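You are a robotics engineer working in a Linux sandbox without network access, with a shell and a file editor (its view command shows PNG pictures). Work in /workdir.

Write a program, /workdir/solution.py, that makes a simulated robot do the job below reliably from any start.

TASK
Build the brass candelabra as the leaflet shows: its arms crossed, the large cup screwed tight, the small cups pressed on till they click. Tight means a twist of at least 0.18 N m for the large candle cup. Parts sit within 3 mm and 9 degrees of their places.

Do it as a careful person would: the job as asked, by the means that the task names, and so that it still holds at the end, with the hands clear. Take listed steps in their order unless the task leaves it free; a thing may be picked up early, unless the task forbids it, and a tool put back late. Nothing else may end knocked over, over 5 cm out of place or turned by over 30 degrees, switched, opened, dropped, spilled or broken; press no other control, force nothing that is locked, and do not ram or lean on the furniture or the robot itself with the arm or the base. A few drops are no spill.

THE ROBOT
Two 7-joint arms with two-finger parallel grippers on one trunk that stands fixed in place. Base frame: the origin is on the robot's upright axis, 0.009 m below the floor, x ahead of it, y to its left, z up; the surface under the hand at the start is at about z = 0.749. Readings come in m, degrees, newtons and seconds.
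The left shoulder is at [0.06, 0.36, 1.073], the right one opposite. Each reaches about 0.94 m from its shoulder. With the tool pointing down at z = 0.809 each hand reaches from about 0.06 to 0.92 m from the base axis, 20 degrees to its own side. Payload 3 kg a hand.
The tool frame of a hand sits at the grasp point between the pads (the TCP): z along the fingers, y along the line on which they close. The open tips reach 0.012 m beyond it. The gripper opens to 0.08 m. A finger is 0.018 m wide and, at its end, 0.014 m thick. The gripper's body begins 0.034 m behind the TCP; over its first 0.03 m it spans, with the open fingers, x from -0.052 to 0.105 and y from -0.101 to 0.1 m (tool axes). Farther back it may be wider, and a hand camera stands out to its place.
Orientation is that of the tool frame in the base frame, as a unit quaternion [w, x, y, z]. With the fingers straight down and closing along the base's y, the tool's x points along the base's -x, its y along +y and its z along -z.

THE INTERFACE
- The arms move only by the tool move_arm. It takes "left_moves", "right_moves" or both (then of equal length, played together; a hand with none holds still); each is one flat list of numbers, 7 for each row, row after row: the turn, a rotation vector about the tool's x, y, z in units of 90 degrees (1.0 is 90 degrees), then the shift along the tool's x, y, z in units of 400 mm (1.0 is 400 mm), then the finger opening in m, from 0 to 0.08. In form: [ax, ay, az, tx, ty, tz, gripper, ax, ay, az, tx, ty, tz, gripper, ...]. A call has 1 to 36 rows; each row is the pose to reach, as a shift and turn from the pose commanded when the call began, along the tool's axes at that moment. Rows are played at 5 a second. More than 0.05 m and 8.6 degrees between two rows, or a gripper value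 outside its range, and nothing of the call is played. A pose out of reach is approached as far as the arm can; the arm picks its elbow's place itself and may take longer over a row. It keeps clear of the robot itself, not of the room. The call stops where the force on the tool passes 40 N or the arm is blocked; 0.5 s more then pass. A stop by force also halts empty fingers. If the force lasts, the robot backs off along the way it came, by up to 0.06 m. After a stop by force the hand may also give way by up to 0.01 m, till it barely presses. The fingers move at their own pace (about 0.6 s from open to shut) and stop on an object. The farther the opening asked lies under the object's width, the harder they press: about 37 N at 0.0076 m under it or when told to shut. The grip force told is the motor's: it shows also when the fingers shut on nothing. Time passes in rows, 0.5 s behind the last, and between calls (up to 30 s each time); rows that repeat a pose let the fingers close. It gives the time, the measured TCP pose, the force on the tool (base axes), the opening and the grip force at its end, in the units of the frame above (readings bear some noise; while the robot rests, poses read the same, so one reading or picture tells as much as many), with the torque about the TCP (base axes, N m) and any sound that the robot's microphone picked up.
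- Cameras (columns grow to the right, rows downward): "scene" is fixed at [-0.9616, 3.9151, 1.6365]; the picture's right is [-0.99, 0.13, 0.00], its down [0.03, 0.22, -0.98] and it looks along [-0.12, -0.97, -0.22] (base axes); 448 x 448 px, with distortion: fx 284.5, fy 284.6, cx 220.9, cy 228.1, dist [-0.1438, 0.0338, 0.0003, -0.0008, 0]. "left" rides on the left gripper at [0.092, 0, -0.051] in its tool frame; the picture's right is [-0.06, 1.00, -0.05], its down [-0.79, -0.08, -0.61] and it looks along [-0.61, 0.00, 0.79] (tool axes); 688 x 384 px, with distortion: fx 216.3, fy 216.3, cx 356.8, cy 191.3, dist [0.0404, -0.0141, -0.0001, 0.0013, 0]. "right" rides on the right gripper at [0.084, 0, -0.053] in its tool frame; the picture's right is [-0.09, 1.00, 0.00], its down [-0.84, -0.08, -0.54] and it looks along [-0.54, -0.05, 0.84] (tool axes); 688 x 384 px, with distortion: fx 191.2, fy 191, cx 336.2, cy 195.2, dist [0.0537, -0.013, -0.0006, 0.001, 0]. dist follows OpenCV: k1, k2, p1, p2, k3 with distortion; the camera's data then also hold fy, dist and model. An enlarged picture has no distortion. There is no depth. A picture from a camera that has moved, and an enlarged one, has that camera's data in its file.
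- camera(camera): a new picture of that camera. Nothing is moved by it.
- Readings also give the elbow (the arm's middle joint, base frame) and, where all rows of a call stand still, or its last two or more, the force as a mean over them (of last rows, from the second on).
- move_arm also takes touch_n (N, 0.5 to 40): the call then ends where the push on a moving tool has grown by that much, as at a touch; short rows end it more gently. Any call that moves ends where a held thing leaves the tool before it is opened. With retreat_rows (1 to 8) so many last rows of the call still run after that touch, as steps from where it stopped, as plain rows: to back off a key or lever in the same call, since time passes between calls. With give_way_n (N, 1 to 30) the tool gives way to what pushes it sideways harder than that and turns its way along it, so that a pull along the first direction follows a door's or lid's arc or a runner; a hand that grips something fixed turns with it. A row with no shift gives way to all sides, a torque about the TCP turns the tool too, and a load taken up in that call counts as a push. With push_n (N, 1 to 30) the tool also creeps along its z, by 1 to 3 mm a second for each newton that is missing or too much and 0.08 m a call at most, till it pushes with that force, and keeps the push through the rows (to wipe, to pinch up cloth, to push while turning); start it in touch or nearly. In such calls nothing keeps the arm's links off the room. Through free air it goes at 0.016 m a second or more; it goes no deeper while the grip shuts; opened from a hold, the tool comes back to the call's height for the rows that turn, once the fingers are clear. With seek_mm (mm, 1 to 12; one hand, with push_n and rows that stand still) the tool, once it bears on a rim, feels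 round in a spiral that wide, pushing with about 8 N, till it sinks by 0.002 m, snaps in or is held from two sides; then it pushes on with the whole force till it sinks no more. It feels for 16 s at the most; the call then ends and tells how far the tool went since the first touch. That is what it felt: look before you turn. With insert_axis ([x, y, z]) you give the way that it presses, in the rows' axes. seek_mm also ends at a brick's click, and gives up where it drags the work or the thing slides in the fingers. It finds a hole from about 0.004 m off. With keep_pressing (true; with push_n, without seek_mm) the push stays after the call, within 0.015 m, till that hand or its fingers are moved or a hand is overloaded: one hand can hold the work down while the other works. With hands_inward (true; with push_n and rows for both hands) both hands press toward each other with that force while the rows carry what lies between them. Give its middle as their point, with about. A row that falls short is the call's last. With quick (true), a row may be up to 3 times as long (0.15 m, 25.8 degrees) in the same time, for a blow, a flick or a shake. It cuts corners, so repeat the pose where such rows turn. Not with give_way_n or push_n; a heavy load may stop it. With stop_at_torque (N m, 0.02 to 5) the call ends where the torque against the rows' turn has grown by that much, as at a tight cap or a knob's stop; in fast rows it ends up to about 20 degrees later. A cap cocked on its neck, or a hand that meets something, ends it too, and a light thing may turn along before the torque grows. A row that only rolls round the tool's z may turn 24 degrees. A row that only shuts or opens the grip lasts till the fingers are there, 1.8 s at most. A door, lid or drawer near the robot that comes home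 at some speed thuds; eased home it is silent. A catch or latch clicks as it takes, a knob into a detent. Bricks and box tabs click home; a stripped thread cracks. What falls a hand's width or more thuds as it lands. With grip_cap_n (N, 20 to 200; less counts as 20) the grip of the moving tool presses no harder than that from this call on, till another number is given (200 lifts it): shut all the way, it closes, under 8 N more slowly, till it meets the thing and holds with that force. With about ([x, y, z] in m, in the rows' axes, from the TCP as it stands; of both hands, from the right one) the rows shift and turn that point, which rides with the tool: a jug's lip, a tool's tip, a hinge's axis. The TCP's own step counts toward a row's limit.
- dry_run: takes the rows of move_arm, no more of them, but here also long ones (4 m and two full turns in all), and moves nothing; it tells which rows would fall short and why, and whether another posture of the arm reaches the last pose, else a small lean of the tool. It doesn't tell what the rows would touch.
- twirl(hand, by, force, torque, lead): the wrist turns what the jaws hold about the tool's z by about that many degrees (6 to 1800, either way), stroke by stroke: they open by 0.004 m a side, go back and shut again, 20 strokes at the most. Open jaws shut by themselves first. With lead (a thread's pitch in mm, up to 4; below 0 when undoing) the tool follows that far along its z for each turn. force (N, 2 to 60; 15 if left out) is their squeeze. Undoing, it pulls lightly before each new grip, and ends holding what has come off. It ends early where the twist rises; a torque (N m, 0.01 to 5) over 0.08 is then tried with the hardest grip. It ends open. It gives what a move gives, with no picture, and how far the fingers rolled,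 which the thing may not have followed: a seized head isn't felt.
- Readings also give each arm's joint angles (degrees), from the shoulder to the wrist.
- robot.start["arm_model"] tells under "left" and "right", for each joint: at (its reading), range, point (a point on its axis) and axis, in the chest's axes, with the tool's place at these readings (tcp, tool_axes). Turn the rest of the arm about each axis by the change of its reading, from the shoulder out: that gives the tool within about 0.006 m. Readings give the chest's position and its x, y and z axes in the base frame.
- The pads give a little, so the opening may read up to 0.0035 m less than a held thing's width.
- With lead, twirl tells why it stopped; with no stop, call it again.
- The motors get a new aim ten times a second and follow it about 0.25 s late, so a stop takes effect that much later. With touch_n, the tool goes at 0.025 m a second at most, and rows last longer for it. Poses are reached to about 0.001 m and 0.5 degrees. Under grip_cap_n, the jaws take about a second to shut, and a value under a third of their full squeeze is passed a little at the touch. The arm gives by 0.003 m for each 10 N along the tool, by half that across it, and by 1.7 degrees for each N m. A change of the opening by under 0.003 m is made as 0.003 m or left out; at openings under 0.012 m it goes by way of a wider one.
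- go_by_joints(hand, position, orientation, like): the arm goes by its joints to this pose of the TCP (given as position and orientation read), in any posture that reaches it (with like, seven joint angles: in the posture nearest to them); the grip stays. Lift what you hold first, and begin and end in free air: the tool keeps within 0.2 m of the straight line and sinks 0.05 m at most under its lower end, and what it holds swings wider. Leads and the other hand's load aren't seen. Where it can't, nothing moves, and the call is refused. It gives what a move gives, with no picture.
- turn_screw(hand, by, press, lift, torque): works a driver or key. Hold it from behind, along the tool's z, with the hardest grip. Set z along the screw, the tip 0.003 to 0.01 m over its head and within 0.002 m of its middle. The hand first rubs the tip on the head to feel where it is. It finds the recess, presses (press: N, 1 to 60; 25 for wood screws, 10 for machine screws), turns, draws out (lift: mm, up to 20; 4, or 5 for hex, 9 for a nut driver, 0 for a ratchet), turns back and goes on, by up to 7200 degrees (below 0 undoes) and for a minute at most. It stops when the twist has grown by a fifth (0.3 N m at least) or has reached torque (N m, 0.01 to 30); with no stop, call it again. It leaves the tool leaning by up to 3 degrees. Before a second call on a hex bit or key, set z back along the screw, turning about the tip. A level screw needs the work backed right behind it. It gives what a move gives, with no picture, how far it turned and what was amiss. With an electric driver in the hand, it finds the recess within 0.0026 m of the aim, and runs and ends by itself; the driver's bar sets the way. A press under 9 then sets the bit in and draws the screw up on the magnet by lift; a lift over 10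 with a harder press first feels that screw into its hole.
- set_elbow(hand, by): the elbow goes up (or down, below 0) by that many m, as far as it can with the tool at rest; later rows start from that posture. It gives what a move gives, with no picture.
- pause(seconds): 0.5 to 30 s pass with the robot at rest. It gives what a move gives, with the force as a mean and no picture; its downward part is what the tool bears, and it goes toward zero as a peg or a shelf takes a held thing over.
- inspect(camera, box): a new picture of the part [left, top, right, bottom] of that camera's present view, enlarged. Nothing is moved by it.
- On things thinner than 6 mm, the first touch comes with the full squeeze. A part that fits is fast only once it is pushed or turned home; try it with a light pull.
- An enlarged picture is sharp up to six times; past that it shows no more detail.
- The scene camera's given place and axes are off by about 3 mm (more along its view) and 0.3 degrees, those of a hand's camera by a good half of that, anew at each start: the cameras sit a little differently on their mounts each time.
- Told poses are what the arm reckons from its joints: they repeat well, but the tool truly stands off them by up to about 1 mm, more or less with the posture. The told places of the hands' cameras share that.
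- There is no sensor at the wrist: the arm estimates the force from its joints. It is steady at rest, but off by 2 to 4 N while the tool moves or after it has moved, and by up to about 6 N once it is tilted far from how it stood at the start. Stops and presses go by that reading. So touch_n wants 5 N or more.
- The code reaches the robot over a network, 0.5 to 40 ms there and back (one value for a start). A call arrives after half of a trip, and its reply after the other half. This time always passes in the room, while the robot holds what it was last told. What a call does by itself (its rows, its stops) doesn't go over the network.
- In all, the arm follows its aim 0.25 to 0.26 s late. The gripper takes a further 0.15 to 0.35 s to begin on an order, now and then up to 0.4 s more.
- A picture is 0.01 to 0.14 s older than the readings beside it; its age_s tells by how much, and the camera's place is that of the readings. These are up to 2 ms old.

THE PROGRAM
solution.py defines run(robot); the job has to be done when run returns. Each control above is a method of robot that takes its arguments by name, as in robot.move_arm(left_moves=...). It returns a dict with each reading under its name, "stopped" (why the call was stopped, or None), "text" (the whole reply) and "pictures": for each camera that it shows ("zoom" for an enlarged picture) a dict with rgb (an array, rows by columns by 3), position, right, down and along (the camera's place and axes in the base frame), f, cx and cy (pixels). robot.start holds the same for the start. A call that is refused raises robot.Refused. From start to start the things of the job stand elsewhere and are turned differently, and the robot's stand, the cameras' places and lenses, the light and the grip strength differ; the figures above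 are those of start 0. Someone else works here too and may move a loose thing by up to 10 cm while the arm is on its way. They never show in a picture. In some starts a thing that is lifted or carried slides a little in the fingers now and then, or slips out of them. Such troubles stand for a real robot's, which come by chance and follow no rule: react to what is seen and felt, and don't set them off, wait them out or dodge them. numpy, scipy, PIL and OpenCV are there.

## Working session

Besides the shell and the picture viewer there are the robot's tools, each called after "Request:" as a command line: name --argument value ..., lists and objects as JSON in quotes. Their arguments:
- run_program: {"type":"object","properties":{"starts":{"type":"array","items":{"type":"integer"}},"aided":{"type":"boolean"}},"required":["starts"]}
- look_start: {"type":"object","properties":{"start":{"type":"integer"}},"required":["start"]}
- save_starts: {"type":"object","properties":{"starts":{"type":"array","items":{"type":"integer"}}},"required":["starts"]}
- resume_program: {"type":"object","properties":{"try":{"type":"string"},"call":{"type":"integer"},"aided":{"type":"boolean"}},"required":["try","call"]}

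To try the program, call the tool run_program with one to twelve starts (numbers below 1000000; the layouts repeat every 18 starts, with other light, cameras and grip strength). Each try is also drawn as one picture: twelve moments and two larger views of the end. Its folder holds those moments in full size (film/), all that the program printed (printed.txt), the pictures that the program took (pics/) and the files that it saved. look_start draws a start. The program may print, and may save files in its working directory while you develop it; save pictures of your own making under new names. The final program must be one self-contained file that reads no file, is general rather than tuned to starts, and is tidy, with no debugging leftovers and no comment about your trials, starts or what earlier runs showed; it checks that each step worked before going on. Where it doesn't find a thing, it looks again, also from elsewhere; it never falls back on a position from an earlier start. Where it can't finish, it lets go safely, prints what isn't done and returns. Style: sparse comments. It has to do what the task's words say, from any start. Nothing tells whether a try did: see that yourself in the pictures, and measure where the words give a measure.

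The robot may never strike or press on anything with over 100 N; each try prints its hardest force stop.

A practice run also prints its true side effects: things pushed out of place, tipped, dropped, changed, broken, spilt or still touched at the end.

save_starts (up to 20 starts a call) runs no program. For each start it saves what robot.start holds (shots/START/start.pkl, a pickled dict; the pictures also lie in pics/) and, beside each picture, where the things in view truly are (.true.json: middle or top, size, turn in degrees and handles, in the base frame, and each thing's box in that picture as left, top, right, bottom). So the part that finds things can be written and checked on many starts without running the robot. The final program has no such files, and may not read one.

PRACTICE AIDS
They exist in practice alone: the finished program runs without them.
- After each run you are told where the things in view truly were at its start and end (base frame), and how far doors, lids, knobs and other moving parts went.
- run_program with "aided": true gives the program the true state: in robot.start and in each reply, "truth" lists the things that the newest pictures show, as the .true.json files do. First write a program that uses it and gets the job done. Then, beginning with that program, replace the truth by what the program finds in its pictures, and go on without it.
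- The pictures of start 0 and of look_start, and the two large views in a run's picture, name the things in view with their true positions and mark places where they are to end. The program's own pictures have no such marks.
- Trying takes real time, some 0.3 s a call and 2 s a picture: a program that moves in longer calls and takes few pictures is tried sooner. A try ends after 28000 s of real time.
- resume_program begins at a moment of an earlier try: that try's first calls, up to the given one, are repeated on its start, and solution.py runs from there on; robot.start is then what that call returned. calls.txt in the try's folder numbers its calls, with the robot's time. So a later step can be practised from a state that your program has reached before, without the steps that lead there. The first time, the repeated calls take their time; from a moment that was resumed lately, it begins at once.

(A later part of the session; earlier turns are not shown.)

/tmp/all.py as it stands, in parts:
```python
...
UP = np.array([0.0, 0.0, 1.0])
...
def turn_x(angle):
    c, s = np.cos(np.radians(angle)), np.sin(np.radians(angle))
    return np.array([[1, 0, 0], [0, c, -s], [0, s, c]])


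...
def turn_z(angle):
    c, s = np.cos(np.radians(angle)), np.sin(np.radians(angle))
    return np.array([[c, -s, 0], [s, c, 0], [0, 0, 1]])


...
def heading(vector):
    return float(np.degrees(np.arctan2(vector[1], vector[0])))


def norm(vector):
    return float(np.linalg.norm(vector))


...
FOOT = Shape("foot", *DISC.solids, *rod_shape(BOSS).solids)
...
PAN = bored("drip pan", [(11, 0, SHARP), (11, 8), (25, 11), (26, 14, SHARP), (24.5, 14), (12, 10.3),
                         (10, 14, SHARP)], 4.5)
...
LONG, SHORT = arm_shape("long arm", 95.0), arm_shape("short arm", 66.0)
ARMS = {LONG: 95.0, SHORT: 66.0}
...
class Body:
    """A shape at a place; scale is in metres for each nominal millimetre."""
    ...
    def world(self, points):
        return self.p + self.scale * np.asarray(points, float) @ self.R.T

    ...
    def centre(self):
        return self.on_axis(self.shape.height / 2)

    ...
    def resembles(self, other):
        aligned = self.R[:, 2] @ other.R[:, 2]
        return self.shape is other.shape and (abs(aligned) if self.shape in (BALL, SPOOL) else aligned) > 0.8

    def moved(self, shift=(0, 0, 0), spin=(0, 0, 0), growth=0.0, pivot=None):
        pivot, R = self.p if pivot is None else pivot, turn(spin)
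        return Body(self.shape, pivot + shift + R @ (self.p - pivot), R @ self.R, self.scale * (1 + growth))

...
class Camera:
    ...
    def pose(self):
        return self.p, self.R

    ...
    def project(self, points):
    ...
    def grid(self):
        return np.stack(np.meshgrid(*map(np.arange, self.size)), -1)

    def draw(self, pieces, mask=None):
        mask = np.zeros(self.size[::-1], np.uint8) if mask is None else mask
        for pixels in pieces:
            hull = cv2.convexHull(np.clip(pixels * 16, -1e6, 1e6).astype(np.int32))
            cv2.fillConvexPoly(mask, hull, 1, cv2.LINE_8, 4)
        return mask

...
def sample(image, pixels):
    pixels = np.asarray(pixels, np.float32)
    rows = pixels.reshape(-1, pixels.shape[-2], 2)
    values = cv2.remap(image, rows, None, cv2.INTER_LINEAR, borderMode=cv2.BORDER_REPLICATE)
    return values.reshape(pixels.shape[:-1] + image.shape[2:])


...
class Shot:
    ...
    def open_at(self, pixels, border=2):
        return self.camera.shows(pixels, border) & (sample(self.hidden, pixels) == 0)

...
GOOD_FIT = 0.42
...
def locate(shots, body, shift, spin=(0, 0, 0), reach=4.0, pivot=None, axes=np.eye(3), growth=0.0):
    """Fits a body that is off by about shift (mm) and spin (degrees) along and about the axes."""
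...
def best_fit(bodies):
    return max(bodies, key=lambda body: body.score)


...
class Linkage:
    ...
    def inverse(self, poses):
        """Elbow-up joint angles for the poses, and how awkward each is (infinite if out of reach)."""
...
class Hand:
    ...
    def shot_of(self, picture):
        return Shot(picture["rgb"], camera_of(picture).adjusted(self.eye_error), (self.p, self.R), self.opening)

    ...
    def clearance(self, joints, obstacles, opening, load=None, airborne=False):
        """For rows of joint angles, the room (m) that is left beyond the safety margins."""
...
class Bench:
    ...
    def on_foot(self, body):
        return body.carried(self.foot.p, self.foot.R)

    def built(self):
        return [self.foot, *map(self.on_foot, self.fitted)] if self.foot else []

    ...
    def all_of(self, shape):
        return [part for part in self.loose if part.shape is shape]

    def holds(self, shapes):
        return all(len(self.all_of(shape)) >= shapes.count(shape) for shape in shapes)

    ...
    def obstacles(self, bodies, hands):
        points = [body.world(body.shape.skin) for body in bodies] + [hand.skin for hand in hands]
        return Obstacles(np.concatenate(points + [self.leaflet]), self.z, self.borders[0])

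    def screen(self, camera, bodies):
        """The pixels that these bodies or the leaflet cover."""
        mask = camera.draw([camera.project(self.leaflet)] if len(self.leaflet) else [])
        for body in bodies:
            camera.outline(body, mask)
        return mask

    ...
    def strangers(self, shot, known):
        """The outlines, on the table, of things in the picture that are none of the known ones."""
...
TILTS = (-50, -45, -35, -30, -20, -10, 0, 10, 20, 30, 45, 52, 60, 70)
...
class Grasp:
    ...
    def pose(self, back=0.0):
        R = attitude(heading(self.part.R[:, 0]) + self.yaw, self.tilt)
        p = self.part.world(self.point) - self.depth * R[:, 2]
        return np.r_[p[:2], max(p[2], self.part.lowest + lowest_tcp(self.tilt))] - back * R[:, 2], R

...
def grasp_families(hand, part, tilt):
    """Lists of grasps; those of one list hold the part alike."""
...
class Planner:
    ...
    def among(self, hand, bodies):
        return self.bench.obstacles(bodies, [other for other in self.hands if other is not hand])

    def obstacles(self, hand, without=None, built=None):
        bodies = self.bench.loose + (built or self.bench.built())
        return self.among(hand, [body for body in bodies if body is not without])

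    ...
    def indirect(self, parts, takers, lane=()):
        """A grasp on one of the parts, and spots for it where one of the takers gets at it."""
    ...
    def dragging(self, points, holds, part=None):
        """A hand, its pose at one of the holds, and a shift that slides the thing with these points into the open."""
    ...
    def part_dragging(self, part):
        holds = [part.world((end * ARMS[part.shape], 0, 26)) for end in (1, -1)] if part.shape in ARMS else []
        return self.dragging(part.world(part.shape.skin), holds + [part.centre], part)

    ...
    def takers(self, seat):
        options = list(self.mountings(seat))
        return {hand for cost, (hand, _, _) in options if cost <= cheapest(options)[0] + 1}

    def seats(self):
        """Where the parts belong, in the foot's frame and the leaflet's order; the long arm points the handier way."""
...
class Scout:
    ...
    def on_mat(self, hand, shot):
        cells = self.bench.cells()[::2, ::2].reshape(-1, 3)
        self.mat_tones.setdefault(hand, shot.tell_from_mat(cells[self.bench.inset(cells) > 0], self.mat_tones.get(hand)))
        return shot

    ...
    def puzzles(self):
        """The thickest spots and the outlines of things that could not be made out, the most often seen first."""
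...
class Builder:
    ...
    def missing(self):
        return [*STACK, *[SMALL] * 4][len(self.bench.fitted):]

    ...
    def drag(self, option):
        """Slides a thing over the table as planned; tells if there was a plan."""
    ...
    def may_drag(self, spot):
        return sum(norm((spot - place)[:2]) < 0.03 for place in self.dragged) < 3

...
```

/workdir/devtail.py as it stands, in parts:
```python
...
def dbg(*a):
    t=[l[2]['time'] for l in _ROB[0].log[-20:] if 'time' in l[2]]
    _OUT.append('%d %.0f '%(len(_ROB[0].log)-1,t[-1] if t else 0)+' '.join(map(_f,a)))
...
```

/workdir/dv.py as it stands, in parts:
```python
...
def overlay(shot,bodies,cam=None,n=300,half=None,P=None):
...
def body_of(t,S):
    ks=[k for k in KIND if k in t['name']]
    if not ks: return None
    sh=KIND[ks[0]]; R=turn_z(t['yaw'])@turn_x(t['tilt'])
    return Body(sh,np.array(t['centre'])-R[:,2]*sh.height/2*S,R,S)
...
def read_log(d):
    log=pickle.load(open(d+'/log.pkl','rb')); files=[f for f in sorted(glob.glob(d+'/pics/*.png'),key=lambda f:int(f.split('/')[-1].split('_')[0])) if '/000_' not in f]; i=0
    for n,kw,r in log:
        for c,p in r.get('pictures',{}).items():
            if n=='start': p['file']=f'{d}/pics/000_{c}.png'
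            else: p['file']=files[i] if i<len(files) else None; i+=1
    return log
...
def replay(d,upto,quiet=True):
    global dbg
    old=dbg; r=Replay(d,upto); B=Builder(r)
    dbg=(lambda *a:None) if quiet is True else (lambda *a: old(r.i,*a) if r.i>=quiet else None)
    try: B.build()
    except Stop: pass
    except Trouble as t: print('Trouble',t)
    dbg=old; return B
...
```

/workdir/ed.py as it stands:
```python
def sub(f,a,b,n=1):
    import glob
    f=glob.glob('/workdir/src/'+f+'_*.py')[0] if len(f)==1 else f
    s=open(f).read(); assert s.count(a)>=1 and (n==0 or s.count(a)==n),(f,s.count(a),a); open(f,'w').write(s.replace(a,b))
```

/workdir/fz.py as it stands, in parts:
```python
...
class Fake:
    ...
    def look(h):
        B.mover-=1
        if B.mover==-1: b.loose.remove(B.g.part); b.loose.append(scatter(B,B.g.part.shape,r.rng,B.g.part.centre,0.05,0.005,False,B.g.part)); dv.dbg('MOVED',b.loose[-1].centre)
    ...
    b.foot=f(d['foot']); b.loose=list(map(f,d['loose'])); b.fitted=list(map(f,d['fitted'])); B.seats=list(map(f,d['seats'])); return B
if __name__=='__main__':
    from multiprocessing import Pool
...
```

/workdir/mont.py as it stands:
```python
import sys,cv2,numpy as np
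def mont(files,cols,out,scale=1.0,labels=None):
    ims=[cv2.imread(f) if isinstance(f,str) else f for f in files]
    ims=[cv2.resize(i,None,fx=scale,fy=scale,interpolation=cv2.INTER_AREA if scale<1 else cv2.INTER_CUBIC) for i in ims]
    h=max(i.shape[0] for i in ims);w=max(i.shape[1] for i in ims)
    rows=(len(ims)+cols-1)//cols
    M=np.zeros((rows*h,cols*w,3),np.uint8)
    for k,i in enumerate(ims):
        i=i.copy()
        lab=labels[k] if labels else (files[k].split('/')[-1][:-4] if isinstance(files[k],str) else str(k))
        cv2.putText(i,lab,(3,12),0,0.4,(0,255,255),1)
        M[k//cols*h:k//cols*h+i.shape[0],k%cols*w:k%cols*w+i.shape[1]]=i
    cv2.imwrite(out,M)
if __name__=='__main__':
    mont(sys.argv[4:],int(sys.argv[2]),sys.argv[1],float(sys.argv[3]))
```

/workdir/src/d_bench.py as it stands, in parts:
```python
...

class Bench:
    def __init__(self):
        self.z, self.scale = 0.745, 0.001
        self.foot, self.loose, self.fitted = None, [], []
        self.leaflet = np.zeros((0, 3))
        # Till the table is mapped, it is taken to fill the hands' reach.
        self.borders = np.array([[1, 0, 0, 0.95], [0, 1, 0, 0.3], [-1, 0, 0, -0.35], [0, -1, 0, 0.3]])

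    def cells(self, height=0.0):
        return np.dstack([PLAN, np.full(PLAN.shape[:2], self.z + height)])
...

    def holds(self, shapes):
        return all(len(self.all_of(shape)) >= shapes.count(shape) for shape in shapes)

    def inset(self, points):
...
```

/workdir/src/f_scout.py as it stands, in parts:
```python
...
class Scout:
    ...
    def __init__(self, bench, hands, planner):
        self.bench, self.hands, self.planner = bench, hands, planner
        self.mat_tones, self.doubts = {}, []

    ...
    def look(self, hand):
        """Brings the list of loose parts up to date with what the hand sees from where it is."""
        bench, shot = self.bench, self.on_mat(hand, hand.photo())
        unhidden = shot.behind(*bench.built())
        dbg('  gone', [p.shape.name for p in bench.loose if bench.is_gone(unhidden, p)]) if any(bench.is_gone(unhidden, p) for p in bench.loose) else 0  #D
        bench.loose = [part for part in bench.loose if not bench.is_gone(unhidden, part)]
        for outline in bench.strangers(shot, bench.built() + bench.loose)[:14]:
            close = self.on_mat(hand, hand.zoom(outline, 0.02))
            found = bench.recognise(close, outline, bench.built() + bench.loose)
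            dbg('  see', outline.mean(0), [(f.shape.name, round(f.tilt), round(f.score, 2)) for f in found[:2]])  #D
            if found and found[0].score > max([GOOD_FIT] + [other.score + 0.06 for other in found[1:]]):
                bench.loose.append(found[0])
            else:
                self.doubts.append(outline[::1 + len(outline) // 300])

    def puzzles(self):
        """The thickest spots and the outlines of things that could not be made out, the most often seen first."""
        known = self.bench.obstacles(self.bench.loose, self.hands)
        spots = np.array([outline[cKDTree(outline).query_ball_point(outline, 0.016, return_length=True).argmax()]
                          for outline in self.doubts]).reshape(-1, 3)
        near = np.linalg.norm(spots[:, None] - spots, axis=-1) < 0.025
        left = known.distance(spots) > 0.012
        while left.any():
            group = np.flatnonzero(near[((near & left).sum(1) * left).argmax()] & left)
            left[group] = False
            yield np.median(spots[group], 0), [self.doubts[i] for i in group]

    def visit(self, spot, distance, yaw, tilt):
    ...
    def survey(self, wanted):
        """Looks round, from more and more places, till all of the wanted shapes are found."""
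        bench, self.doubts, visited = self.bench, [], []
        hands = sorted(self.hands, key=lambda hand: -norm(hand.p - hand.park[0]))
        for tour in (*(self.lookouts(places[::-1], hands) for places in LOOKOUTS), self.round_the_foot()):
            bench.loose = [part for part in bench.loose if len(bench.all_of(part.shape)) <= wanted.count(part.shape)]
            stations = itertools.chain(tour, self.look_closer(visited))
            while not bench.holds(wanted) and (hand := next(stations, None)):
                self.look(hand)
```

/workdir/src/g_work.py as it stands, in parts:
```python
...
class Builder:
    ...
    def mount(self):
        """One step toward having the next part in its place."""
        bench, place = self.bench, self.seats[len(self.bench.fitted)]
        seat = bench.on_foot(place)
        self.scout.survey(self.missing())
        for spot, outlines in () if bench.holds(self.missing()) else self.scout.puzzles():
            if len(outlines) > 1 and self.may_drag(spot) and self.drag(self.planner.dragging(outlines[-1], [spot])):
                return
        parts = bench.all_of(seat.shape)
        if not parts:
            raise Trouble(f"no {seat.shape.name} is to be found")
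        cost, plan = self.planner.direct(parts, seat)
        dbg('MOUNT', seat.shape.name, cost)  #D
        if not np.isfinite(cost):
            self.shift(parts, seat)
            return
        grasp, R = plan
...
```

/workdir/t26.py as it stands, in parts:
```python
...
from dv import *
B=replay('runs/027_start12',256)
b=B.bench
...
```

```bash
cd /workdir && python - <<'E'
from ed import sub
sub('d','''        return sorted(found, key=lambda body: -body.score)
''','''        return sorted(found, key=lambda body: -body.score)

    def leaning_guesses(self, shape, spot, shots):
        """Poses of any kind near the spot in which the shape touches the table and shows as brass in all shots."""
        def filling(spots, turns):
            points = skin @ turns.as_matrix().transpose(0, 2, 1)
            points += np.c_[spots, self.z - points[..., 2].min(1)][:, None]
            return np.mean([sample(fill, shot.camera.project(points)) for fill, shot in zip(fills, shots)], (0, 2))

        fills, chance, kept, tried = [], np.random.default_rng(0), 60, 25
        for shot in shots:
            fill = (shot.unlike > 1) * np.where(self.screen(shot.camera, []), shot.brassy, 1.0)
            fill[self.screen(shot.camera, self.built() + self.loose, leaflet=False) > 0] = 0.6
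            fill[~shot.open_at(shot.camera.grid(), 8)] = 0.5
            fills.append(cv2.GaussianBlur(fill, (0, 0), 2))
        skin = self.scale * (chance.permutation(shape.skin)[:100] - shape.height / 2 * UP)
        turns = Rotation.from_quat(chance.normal(size=(4000, 4)))
        spots = (spot - turns.apply(chance.choice(skin, len(turns))))[:, :2]
        best = np.argsort(-filling(spots, turns))[:kept]
        for step in np.geomspace(0.008, 0.001, 14):
            nudges = step * chance.normal(size=(kept * tried, 5)) * (np.arange(kept * tried) % tried > 0)[:, None]
            spots = spots[best.repeat(tried)] + nudges[:, :2]
            turns = turns[best.repeat(tried)] * Rotation.from_rotvec(nudges[:, 2:] / np.sqrt(skin.var(0).sum() - skin.var(0)))
            best = filling(spots, turns).reshape(kept, tried).argmax(1) + tried * np.arange(kept)
        for i in best[np.argsort(-filling(spots[best], turns[best]))]:
            R = turns[i].as_matrix()
            if shape not in ARMS:
                R = turn_z(heading(R[:, 2]) + 90) @ turn_x(np.degrees(np.arccos(R[2, 2])))
            yield self.grounded(shape, spots[i], R)

    def make_out(self, shape, spot, shots):
        """The best fit of a part that leans on something."""
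        guesses = []
        for body in self.leaning_guesses(shape, spot, shots):
            if len(guesses) < 8 and not any(body.resembles(other) and norm(body.p - other.p) < 0.02 for other in guesses):
                guesses.append(body)
        return best_fit(locate(shots, body, (2, 2, 2), (8, 8, 0) if shape not in ARMS else (10, 2, 2), 6, axes=body.R)
                        for body in guesses)
''')
sub('d','''    def resting(self, shape, spot, yaw=0.0, tilt=0.0):
        body = Body(shape, np.zeros(3), turn_z(yaw) @ turn_x(tilt), self.scale)
        return body.moved(np.r_[spot[:2] - body.centre[:2], self.z - body.lowest])
''','''    def grounded(self, shape, spot, R):
        body = Body(shape, np.zeros(3), R, self.scale)
        return body.moved(np.r_[spot[:2] - body.centre[:2], self.z - body.lowest])

    def resting(self, shape, spot, yaw=0.0, tilt=0.0):
        return self.grounded(shape, spot, turn_z(yaw) @ turn_x(tilt))
''')
sub('d','''    def screen(self, camera, bodies):
        """The pixels that these bodies or the leaflet cover."""
        mask = camera.draw([camera.project(self.leaflet)] if len(self.leaflet) else [])''','''    def screen(self, camera, bodies, leaflet=True):
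        """The pixels that these bodies or the leaflet cover."""
        mask = camera.draw([camera.project(self.leaflet)] if leaflet and len(self.leaflet) else [])''')
E
cat > t27.py <<'E'
import dv
from dv import *
def state(d,a,b,k,lost):
    B=replay(d,10**6); bench=B.bench; log=read_log(d); bench.fitted=B.seats[:k]
    T={}
    for n,kw,r in log[a+3:b]:
        for t in r.get('truth',[]): T[t['name'],tuple(np.round(t['centre'],2))]=t
    bodies=[x for x in (body_of(t,bench.scale) for t in T.values()) if x is not None]
    true=[x for x in bodies if x.shape is lost][0]
    bench.loose=[x for x in bodies if x.shape is not lost and x.shape is not FOOT and x.lowest<bench.z+0.01 and x.shape in B.missing()]
    st={}; doubts=[]; H={h.name:h for h in B.hands}
    for i,(n,kw,r) in enumerate(log[:b]):
        st.update(r)
        if i>a and n in('camera','inspect'):
            for p in r['pictures'].values(): p['rgb']=cv2.imread(p['file'])[...,::-1].copy()
            B.link.readings.update(st); h=H[kw['camera']]; shot=B.scout.on_mat(h,h.shot_of(p))
            if n=='camera': outs=bench.strangers(shot,bench.built()+bench.loose)
            elif outs:
                o=min(outs,key=lambda o:norm(shot.camera.project(o.mean(0))-np.array(shot.camera.size)/2))
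                doubts.append((o[::1+len(o)//300],shot))
    return B,true,doubts
if __name__=='__main__':
  ims=[]
  for d,a,b,k,lost in (('runs/027_start15',356,420,5,PAN),('runs/027_start15',540,600,5,PAN),('runs/027_start12',373,425,4,SHORT),('runs/027_start12',1035,1090,4,SHORT),('runs/027_start12',1830,1880,4,SHORT)):
    B,true,doubts=state(d,a,b,k,lost); S=B.scout; S.doubts=[o for o,_ in doubts]; by={id(o):s for o,s in doubts}
    print('TRUE',true.centre,true.tilt)
    for spot,outs in list(S.puzzles())[:4]:
        shots=[by[id(o)] for o in outs][-5:]; t=time.time()
        f=B.bench.make_out(lost,spot,shots)
        print(spot,len(outs),f.centre,round(f.tilt),round(f.score,2),round(f.lowest-B.bench.z,4),round(time.time()-t,1))
        ims.append(overlay(shots[-1],[f]))
  while len(ims)%4: ims.append(ims[-1]*0)
  cv2.imwrite('v/a.png',np.vstack([np.hstack(ims[i:i+4]) for i in range(0,len(ims),4)]))
E
python t27.py
```

```text
DIVERGED at 215 pause move_arm
TRUE [ 0.684 -0.092  0.743] 21.999999999999996
[ 0.6664 -0.0933  0.7499] 6 [ 0.6827 -0.0928  0.7438] 21 0.55 -0.0012 1.2
[0.5932 0.1909 0.7499] 2 [0.5903 0.1981 0.7619] 104 0.23 0.001 0.5
[ 0.6699 -0.5377  0.7499] 1 [ 0.632  -0.5516  0.7591] 140 0.68 0.003 0.3
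[ 0.3388 -0.5065  0.7499] 1 [ 0.3478 -0.5307  0.7539] 140 0.56 -0.0023 0.3
DIVERGED at 215 pause move_arm
TRUE [ 0.694 -0.075  0.743] 22.999999999999993
[ 0.6736 -0.0757  0.7499] 6 [ 0.6934 -0.0761  0.7433] 22 0.63 -0.0019 1.5
[0.5958 0.1884 0.7499] 2 [0.5929 0.1812 0.7606] 97 0.23 -0.0002 0.5
[0.5841 0.2678 0.7499] 1 [0.5905 0.2378 0.7571] 90 0.44 -0.003 0.3
[0.6608 0.0344 0.7499] 1 [0.6697 0.0369 0.7616] 110 0.51 0.0007 0.2
DIVERGED at 186 move_arm go_by_joints
TRUE [0.502 0.162 0.812] 130.0
[0.4677 0.1728 0.7535] 3 [0.5018 0.1616 0.8116] 130 0.65 -0.0009 3.2
[0.5532 0.1569 0.7535] 2 [0.5445 0.1552 0.8246] 91 0.3 -0.0016 1.9
[0.3402 0.0097 0.7535] 1 [0.4094 0.0557 0.7609] 85 0.47 0.0023 0.8
[ 0.3461 -0.0786  0.7535] 1 [ 0.3759 -0.0344  0.8101] 114 0.36 -0.0011 1.1
DIVERGED at 186 move_arm go_by_joints
TRUE [0.502 0.162 0.812] 130.0
[0.4721 0.1731 0.7535] 4 [0.5021 0.1616 0.8124] 129 0.63 -0.0002 3.3
[0.5526 0.155  0.7535] 2 [0.546  0.153  0.8264] 90 0.3 0.0003 2.2
[0.3409 0.0152 0.7535] 1 [0.4064 0.0532 0.7613] 85 0.42 -0.0006 0.8
[ 0.342  -0.0801  0.7535] 1 [ 0.3778 -0.0351  0.8103] 108 0.37 0.0023 0.9
DIVERGED at 186 move_arm go_by_jointsTraceback (most recent call last):
  File "/workdir/t27.py", line 25, in <module>
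    B,true,doubts=state(d,a,b,k,lost); S=B.scout; S.doubts=[o for o,_ in doubts]; by={id(o):s for o,s in doubts}
                  ~~~~~^^^^^^^^^^^^^^
  File "/workdir/t27.py", line 18, in state
    elif outs:
         ^^^^
UnboundLocalError: cannot access local variable 'outs' where it is not associated with a value
```

View /workdir/v/a.png

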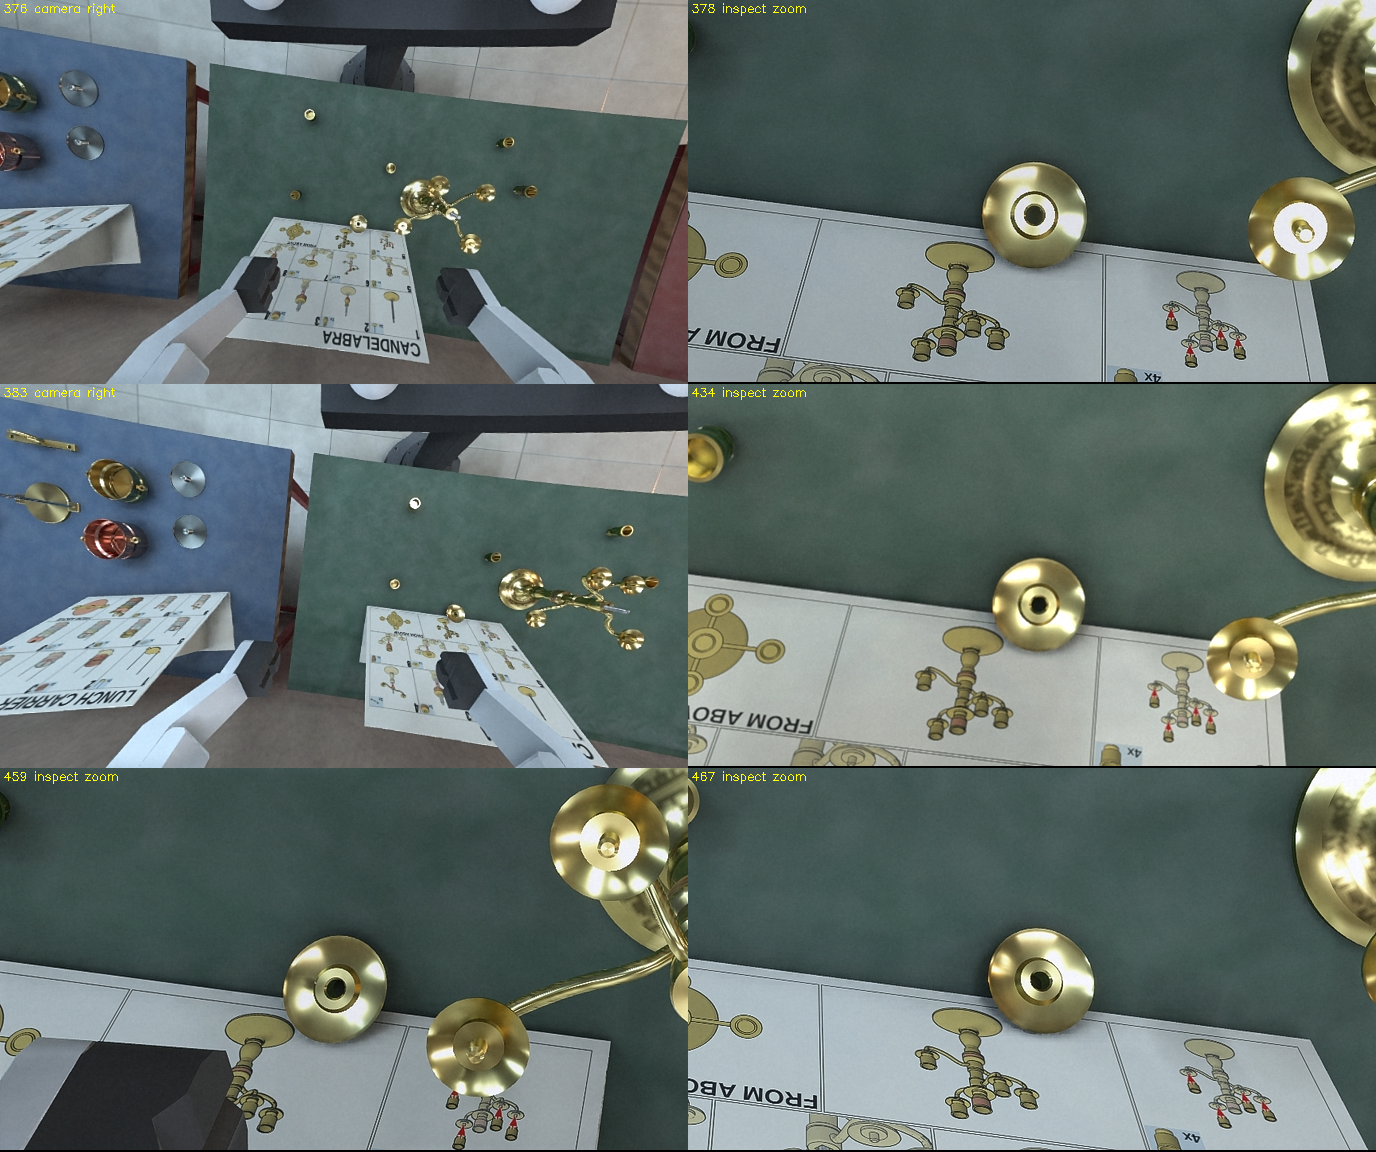

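```bash
cd /workdir && python - <<'E'
from ed import sub
sub('f','self.mat_tones, self.doubts = {}, []','self.mat_tones, self.doubts = {}, collections.deque(maxlen=50)')
sub('f','''                self.doubts.append(outline[::1 + len(outline) // 300])
''','''                self.doubts.append((thickest(outline), close))
''')
sub('f','''        """The thickest spots and the outlines of things that could not be made out, the most often seen first."""
        known = self.bench.obstacles(self.bench.loose, self.hands)
        spots = np.array([outline[cKDTree(outline).query_ball_point(outline, 0.016, return_length=True).argmax()]
                          for outline in self.doubts]).reshape(-1, 3)
''','''        """The spots and the pictures of things that could not be made out, the most often seen first."""
        known = self.bench.obstacles(self.bench.loose, self.hands)
        spots = np.reshape([spot for spot, _ in self.doubts], (-1, 3))
''')
sub('f','''[self.doubts[i] for i in group]
''','''[self.doubts[i][1] for i in group]

    def ponder(self, wanted):
        """Tries if the things that could not be made out are wanted parts that lean on something."""
        bench = self.bench
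        for spot, shots in self.puzzles():
            if len(shots) > 2 and bench.lacks(wanted):
                found = best_fit(bench.make_out(shape, spot, shots[-5:]) for shape in bench.lacks(wanted))
                dbg('  PONDER', spot, len(shots), found.shape.name, found.centre, round(found.tilt), found.score)  #D
                if found.score > GOOD_FIT:
                    bench.loose.append(found)
''')
sub('f','''            while not bench.holds(wanted) and (hand := next(stations, None)):
                self.look(hand)
''','''            while bench.lacks(wanted) and (hand := next(stations, None)):
                self.look(hand)
            self.ponder(wanted)
''')
sub('f','''        bench, self.doubts, visited = self.bench, [], []
''','''        bench, visited = self.bench, []
        self.doubts.clear()
''')
sub('d','''    def holds(self, shapes):
        return all(len(self.all_of(shape)) >= shapes.count(shape) for shape in shapes)
''','''    def lacks(self, shapes):
        return [shape for shape in dict.fromkeys(shapes) if len(self.all_of(shape)) < shapes.count(shape)]
''')
sub('d','''class Bench:
''','''def thickest(points):
    points = points[::1 + len(points) // 300]
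    return points[cKDTree(points).query_ball_point(points, 0.016, return_length=True).argmax()]


class Bench:
''')
sub('g','''        for spot, outlines in () if bench.holds(self.missing()) else self.scout.puzzles():
            if len(outlines) > 1 and self.may_drag(spot) and self.drag(self.planner.dragging(outlines[-1], [spot])):
                return
''','')
E
grep -n "holds(" src/*.py fz.py; cat fz.py | head -90
```

```text
"""planner fuzz with ideal kinematics and vision"""
import os
os.environ['OMP_NUM_THREADS']=os.environ['OPENBLAS_NUM_THREADS']='1'
import dv,traceback
from dv import *
cv2.setNumThreads(1)
KS=[0,1,2,3,4,5,6,8,10,11,13,14,16,17]
class Dummy:
    def __init__(s,h): s.tool=(h.p,h.R)
    def behind(s,*a): return s
class Fake:
    class Refused(Exception): pass
    def __init__(s,k): s.start=pickle.load(open(f'/workdir/shots/{k}/start.pkl','rb')); s.width=0.02; s.n=0; s.notes=[]
    def state(s,h,p,R,j=None):
        if j is None:
            J,st=h.linkage.inverse([(p,R)]); j=J[0]
            e=norm(h.linkage.forward(J)[2][0]-p)
            if e>0.002: s.notes.append('short %.0f'%(e*1e3)); dv.dbg('SHORT',e)
        s.n+=1
        return {h.name+'_position':p,h.name+'_orientation':np.roll(Rotation.from_matrix(R).as_quat(),1),h.name+'_joint angles':j,'stopped':None,'heard':None}
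    def move_arm(s,**kw):
        h=[h for h in s.B.hands if h.name+'_moves' in kw][0]; row=np.array(kw[h.name+'_moves'][-7:])
        r=s.state(h,h.p+h.R@row[3:6]*0.4,h.R@turn(row[:3]*90)); r[h.name+'_opening']=row[6] or s.width
        if 'push_n' in kw: r['heard']='snap'
        return r
    def go_by_joints(s,hand,position,orientation,like):
        h=s.B.hands[HANDS.index(hand)]
        r=s.state(h,np.array(position),Rotation.from_quat(np.roll(orientation,-1)).as_matrix(),np.array(like))
        if h.load is not None and s.slips and s.rng.random()<s.pslip:
            s.slips-=1; b=s.B.bench; r[hand+'_opening']=0.0
            b.loose.append(scatter(s.B,h.load.shape,s.rng,h.p if s.rng.random()<.5 else b.foot.p,0.07,0.0,True)); dv.dbg('FELL',b.loose[-1].centre,round(b.loose[-1].tilt))
        return r
    def pause(s,**kw): return {'stopped':None}
def scatter(B,shape,rng,near,sd,gap,fallen,like=None):
    b=B.bench; pts=np.concatenate([x.world(x.shape.skin) for x in b.loose+b.built()]+[b.leaflet]); pts=pts[pts[:,2]<b.z+0.06]; tree=cKDTree(pts[:,:2])
    from scipy.spatial import Delaunay
    D=Delaunay(b.leaflet[:,:2])
    for i in range(100000):
        spot=np.r_[near[:2]+rng.normal(size=2)*sd*(1+i/200),b.z] if near is not None else np.r_[rng.uniform([0.3,-0.45],[0.9,0.55]),b.z]
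        tilt=like.tilt if like else rng.choice([*RESTS[shape],RESTS[shape][1]]) if fallen else 89 if shape is LARGE or (shape is SMALL and B.cups_lie) else 0
        part=b.resting(shape,spot,rng.uniform(0,360),tilt); sk=part.world(shape.skin)
        if b.inset(sk).min()<0.03 or tree.query(sk[:,:2])[0].min()<gap+0.003 or (D.find_simplex(sk[:,:2])>=0).any(): continue
        if np.linalg.norm((sk-b.foot.p)[:,:2],axis=1).min()<60*b.scale+gap: continue
        if near is None and cKDTree(b.leaflet[:,:2]).query(sk[:,:2])[0].min()<0.04: continue
        if min(norm(spot+0.03*UP-h.linkage.shoulder) for h in B.hands)>(0.93 if shape is TALL and not tilt else 0.9): continue
        return part
def make(seed):
    rng=np.random.default_rng(seed); k=KS[seed%len(KS)]; r=Fake(k); B=load_bench(k,r); r.B=B; r.rng=rng; b=B.bench
    r.slips=3; r.pslip=0.05; B.cups_lie=rng.random()<.45
    if seed>=1000:
        b.foot=b.foot.moved(np.r_[rng.normal(size=2)*0.025,0],UP*rng.uniform(0,90)); b.loose=[]
        for sh in [LONG,SHORT,TALL,BALL,SPOOL,PAN,LARGE]+[SMALL]*4: b.loose.append(scatter(B,sh,rng,None,0,0.02,False))
    elif seed<100: r.slips=0
    return r,B
def go(seed,verbose=False):
    log=[]; t=time.time()
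    dv.dbg=lambda *a: log.append(' '.join(map(dv._f,a))) if not str(a[0]).startswith('   ') or 'route' in a[0] else None
    r,B=make(seed); b=B.bench
    def loc(shots,body,*a,**k): x=body.moved(); x.score=0.9; return x
    dv.locate=loc; Hand.zoom=lambda h,*a:Dummy(h); dv.screw_tight=lambda *a:None
    Scout.survey=Scout.get_bearings=Scout.study_arm=lambda *a:None
    B.mover=r.rng.integers(0,16) if seed>=100 else -1
    def look(h):
        B.mover-=1
        if B.mover==-1: b.loose.remove(B.g.part); b.loose.append(scatter(B,B.g.part.shape,r.rng,B.g.part.centre,0.05,0.005,False,B.g.part)); dv.dbg('MOVED',b.loose[-1].centre)
    B.scout.look=look
    pick=B.pick
    def p(g): r.width=g.width; B.g=g; pick(g)
    B.pick=p; res='ok'; drag=B.drag
    def d(o):
        old=list(b.loose); x=drag(o)
        if x:
            gone=sorted([q for q in old if q not in b.loose],key=lambda q:np.linalg.norm(q.world(q.shape.skin)-o[1][1],axis=1).min())
            b.loose+=[gone[0].moved(o[1][3]*[1,1,0])]+gone[1:]
        return x
    B.drag=d
    try: B.build()
    except Trouble as e: res=str(e)
    except Exception: res=traceback.format_exc()[-600:]
    os.makedirs('/tmp/fz',exist_ok=True); open(f'/tmp/fz/{seed}.txt','w').write('\n'.join(log)+'\n')
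    tr=collections.Counter(l[8:] for l in log if l.startswith('TROUBLE') and 'slipped' not in l and 'no longer' not in l)
    if res!='ok':
        cv2.imwrite(f'/tmp/fz/{seed}.png',plan_view(b,[x.world(x.shape.skin) for x in b.all_of(B.missing()[0])] if B.missing() else [])[120:780,100:1100])
        f=lambda p:(p.shape.name,p.p,p.R,p.scale)
        pickle.dump(dict(foot=f(b.foot),loose=list(map(f,b.loose)),fitted=list(map(f,b.fitted)),seats=list(map(f,B.seats))),open(f'/tmp/fz/{seed}.pkl','wb'))
    out=f"{seed} {res} picks {sum(l.startswith('pick') for l in log)} foot {sum('MOVE FOOT' in l for l in log)} {dict(tr)} {r.notes[:3]} {time.time()-t:.0f}s"
    return (out,B) if verbose else out
def failed(seed):
    r,B=make(seed); d=pickle.load(open(f'/tmp/fz/{seed}.pkl','rb')); f=lambda t:Body(SHAPES[t[0]],*t[1:]); b=B.bench
    b.foot=f(d['foot']); b.loose=list(map(f,d['loose'])); b.fitted=list(map(f,d['fitted'])); B.seats=list(map(f,d['seats'])); return B
```

```bash
cd /workdir && cat > t28.py <<'E'
from t27 import *
ims=[]
for d,a,b,k,lost in (('runs/027_start15',356,420,5,PAN),('runs/027_start12',373,425,4,SHORT)):
    B,true,doubts=state(d,a,b,k,lost); S=B.scout; S.doubts.extend((thickest(o),s) for o,s in doubts)
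    print([s.name for s in B.bench.lacks(B.missing())])
    S.ponder(B.missing()); P=B.planner; part=B.bench.all_of(lost)[0]; seat=B.bench.on_foot(B.seats[k])
    print(part.R)
    c,o=P.indirect([part],P.takers(seat)); print('indirect',c,o and (o[0].hand.name,o[0].yaw,o[0].tilt,o[0].point))
    c,o=P.part_dragging(part); print('drag',c,o and (o[0].name,o[1],o[2][:,2],o[2][:,1],o[3]))
    sh=next(S.puzzles(),None)
    B.bench.loose.remove(part); sh=next(S.puzzles())[1]
    ims+=[overlay(s,[part],n=400) for s in sh[-3:]]
cv2.imwrite('v/a.png',np.vstack([np.hstack(ims[:3]),np.hstack(ims[3:])]))
E
python t28.py
```

```text
DIVERGED at 215 pause move_arm
['drip pan']
  PONDER [ 0.666 -0.093  0.75 ] 6 drip pan [ 0.683 -0.093  0.744] 21 0.5503
[[-0.2896  0.888  -0.3571]
 [-0.9536 -0.2999  0.0276]
 [-0.0826  0.3485  0.9336]]
indirect inf None
drag inf None
DIVERGED at 186 move_arm go_by_joints
['short arm']
  PONDER [0.468 0.173 0.753] 3 short arm [0.502 0.162 0.812] 130 0.6543
[[-0.6402  0.2358  0.7311]
 [ 0.1015  0.9693 -0.2238]
 [-0.7615 -0.0691 -0.6445]]
indirect inf None
drag 4.624703599871149 ('left', array([0.5509, 0.153 , 0.8576]), array([-0.5285,  0.2228, -0.8192]), array([0.3884, 0.9215, 0.    ]), array([0.0953, 0.055 , 0.002 ]))
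```

View /workdir/v/a.png

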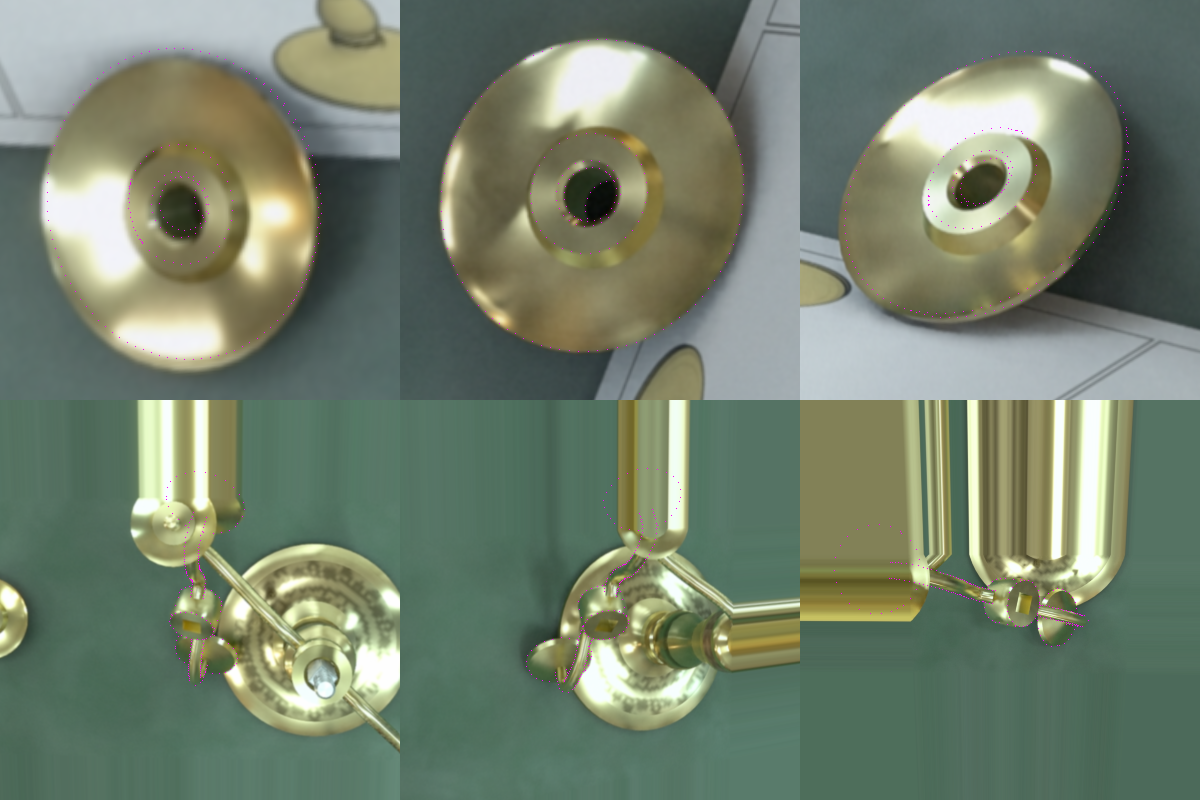

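```bash
cd /workdir && cat > t29.py <<'E'
from t27 import *
B,true,doubts=state('runs/027_start15',356,420,5,PAN); b=B.bench; P=B.planner
part=true; b.loose.append(part)
L=b.leaflet; n=L[(np.abs(L[:,1]-part.centre[1])<0.007)&(L[:,0]<0.76)]
print(sorted((round(z-b.z,3),round(x,3)) for x,y,z in n if z<b.z+0.1))
print('pan far edge',part.world(PAN.hull)[part.world(PAN.hull)[:,0].argmax()]-b.z*UP)
for hand in B.hands:
  for tilt in TILTS:
    for fam in grasp_families(hand,part,tilt):
        g=fam[0]; j,s=hand.linkage.inverse([g.pose()])
        if s[0]<np.inf:
            a=hand.clearance(j,P.among(hand,[]),g.opening)[0]
            l=b.leaflet; b.leaflet=l[:0]; c=hand.clearance(j,P.obstacles(hand,part),g.opening)[0]; b.leaflet=l
            print(hand.name,tilt,g.yaw,round(s[0],2),'leaflet',round(a*1e3,1),'rest',round(c*1e3,1))
E
python t29.py
```

```text
DIVERGED at 215 pause move_arm
[(np.float64(-0.003), np.float64(0.696)), (np.float64(-0.003), np.float64(0.708)), (np.float64(-0.003), np.float64(0.72)), (np.float64(-0.003), np.float64(0.732)), (np.float64(-0.003), np.float64(0.744)), (np.float64(-0.003), np.float64(0.756)), (np.float64(0.009), np.float64(0.696)), (np.float64(0.021), np.float64(0.708)), (np.float64(0.033), np.float64(0.708)), (np.float64(0.045), np.float64(0.72)), (np.float64(0.057), np.float64(0.732)), (np.float64(0.069), np.float64(0.732)), (np.float64(0.081), np.float64(0.744)), (np.float64(0.093), np.float64(0.756))]
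pan far edge [ 0.71   -0.0905  0.0068]
left -35 270 0.71 leaflet -6.0 rest 17.5
left -30 270 0.47 leaflet -6.0 rest 19.4
left -20 270 0.16 leaflet -6.0 rest 24.1
left -10 90 0.26 leaflet -6.0 rest -6.0
left -10 270 0.08 leaflet -6.0 rest 9.4
left 0 90 0.05 leaflet -6.0 rest -2.5
left 0 270 0.09 leaflet -6.0 rest -2.4
left 10 90 0.03 leaflet -6.0 rest 9.4
left 10 270 0.29 leaflet -6.0 rest -6.0
left 20 90 0.09 leaflet -6.0 rest 12.4
left 30 90 0.2 leaflet -6.0 rest 12.4
left 45 90 0.39 leaflet -6.0 rest 12.3
left 52 90 0.49 leaflet -6.0 rest 14.8
left 60 90 0.62 leaflet -6.0 rest 20.2
right -35 270 0.63 leaflet -6.0 rest 17.5
right -30 90 0.9 leaflet -30.6 rest -6.0
right -30 270 0.82 leaflet -6.0 rest 19.4
right -20 90 0.17 leaflet -18.5 rest -4.5
right -20 270 0.11 leaflet -6.0 rest 15.2
right -10 90 0.19 leaflet -6.0 rest -6.0
right -10 270 0.01 leaflet -6.0 rest 9.4
right 0 90 0.27 leaflet -6.0 rest -2.4
right 0 270 0.0 leaflet -6.0 rest -2.5
right 10 90 0.55 leaflet -6.0 rest 9.4
right 10 270 0.01 leaflet -6.0 rest -6.0
right 20 270 0.01 leaflet -18.5 rest -4.5
right 30 90 0.88 leaflet -6.0 rest 12.3
right 30 270 0.74 leaflet -30.6 rest -6.0
```

```bash
cd /workdir && python - <<'E'
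from ed import sub
sub('d','''        for i in best[np.argsort(-filling(spots[best], turns[best]))]:
            R = turns[i].as_matrix()
            if shape not in ARMS:
                R = turn_z(heading(R[:, 2]) + 90) @ turn_x(np.degrees(np.arccos(R[2, 2])))
            yield self.grounded(shape, spots[i], R)
''','''        best = best[np.argsort(-filling(spots[best], turns[best]))]
        return [self.grounded(shape, spots[i], turns[i].as_matrix()) for i in best]
''')
sub('d','''            if len(guesses) < 8 and not any(body.resembles(other) and norm(body.p - other.p) < 0.02 for other in guesses):
                guesses.append(body)
        return best_fit(locate(shots, body, (2, 2, 2), (8, 8, 0) if shape not in ARMS else (10, 2, 2), 6, axes=body.R)
                        for body in guesses)
''','''            if not any(body.resembles(other) and norm(body.p - other.p) < 0.02 for other in guesses):
                guesses.append(body)
        spin = (10, 2, 2) if shape in ARMS else (8, 8, 0)
        found = best_fit(locate(shots, body, (2, 2, 2), spin, 6, axes=body.R) for body in guesses[:8])
        if shape not in ARMS:
            found.R = turn_z(heading(found.R[:, 2]) + 90) @ turn_x(found.tilt)
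        return found
''')
sub('d','''            turns = turns[best.repeat(tried)] * Rotation.from_rotvec(nudges[:, 2:] / np.sqrt(skin.var(0).sum() - skin.var(0)))
''','''            turns = turns[best.repeat(tried)] * Rotation.from_rotvec(nudges[:, 2:] / levers)
''')
sub('d','''        turns = Rotation.from_quat(chance.normal(size=(4000, 4)))
''','''        turns, levers = Rotation.from_quat(chance.normal(size=(4000, 4))), np.sqrt(skin.var(0).sum() - skin.var(0))
''')
E
sed -i 's/^part=true; b.loose.append(part)/S=B.scout; S.doubts.extend((thickest(o),s) for o,s in doubts); S.ponder(B.missing()); part=b.all_of(PAN)[0]/; /^print(sorted/d' t29.py; python t29.py | awk '!/leaflet/ || $8>0'
```

```text
DIVERGED at 215 pause move_arm
  PONDER [ 0.666 -0.093  0.75 ] 6 drip pan [ 0.683 -0.093  0.744] 21 0.5464
pan far edge [ 0.7039 -0.0942  0.0214]
right -30 270 0.23 leaflet -42.6 rest 39.1
right -20 270 0.06 leaflet -22.1 rest 20.8
right -10 270 0.05 leaflet -6.0 rest 7.2
right 10 90 0.02 leaflet -6.0 rest 7.2
right 20 90 0.03 leaflet -22.1 rest 14.4
right 30 90 0.19 leaflet -42.6 rest 14.4
right 45 270 1.71 leaflet 0.7 rest 6.2
right 52 270 2.01 leaflet 1.2 rest 14.4
right 60 270 2.21 leaflet 5.1 rest 14.4
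```

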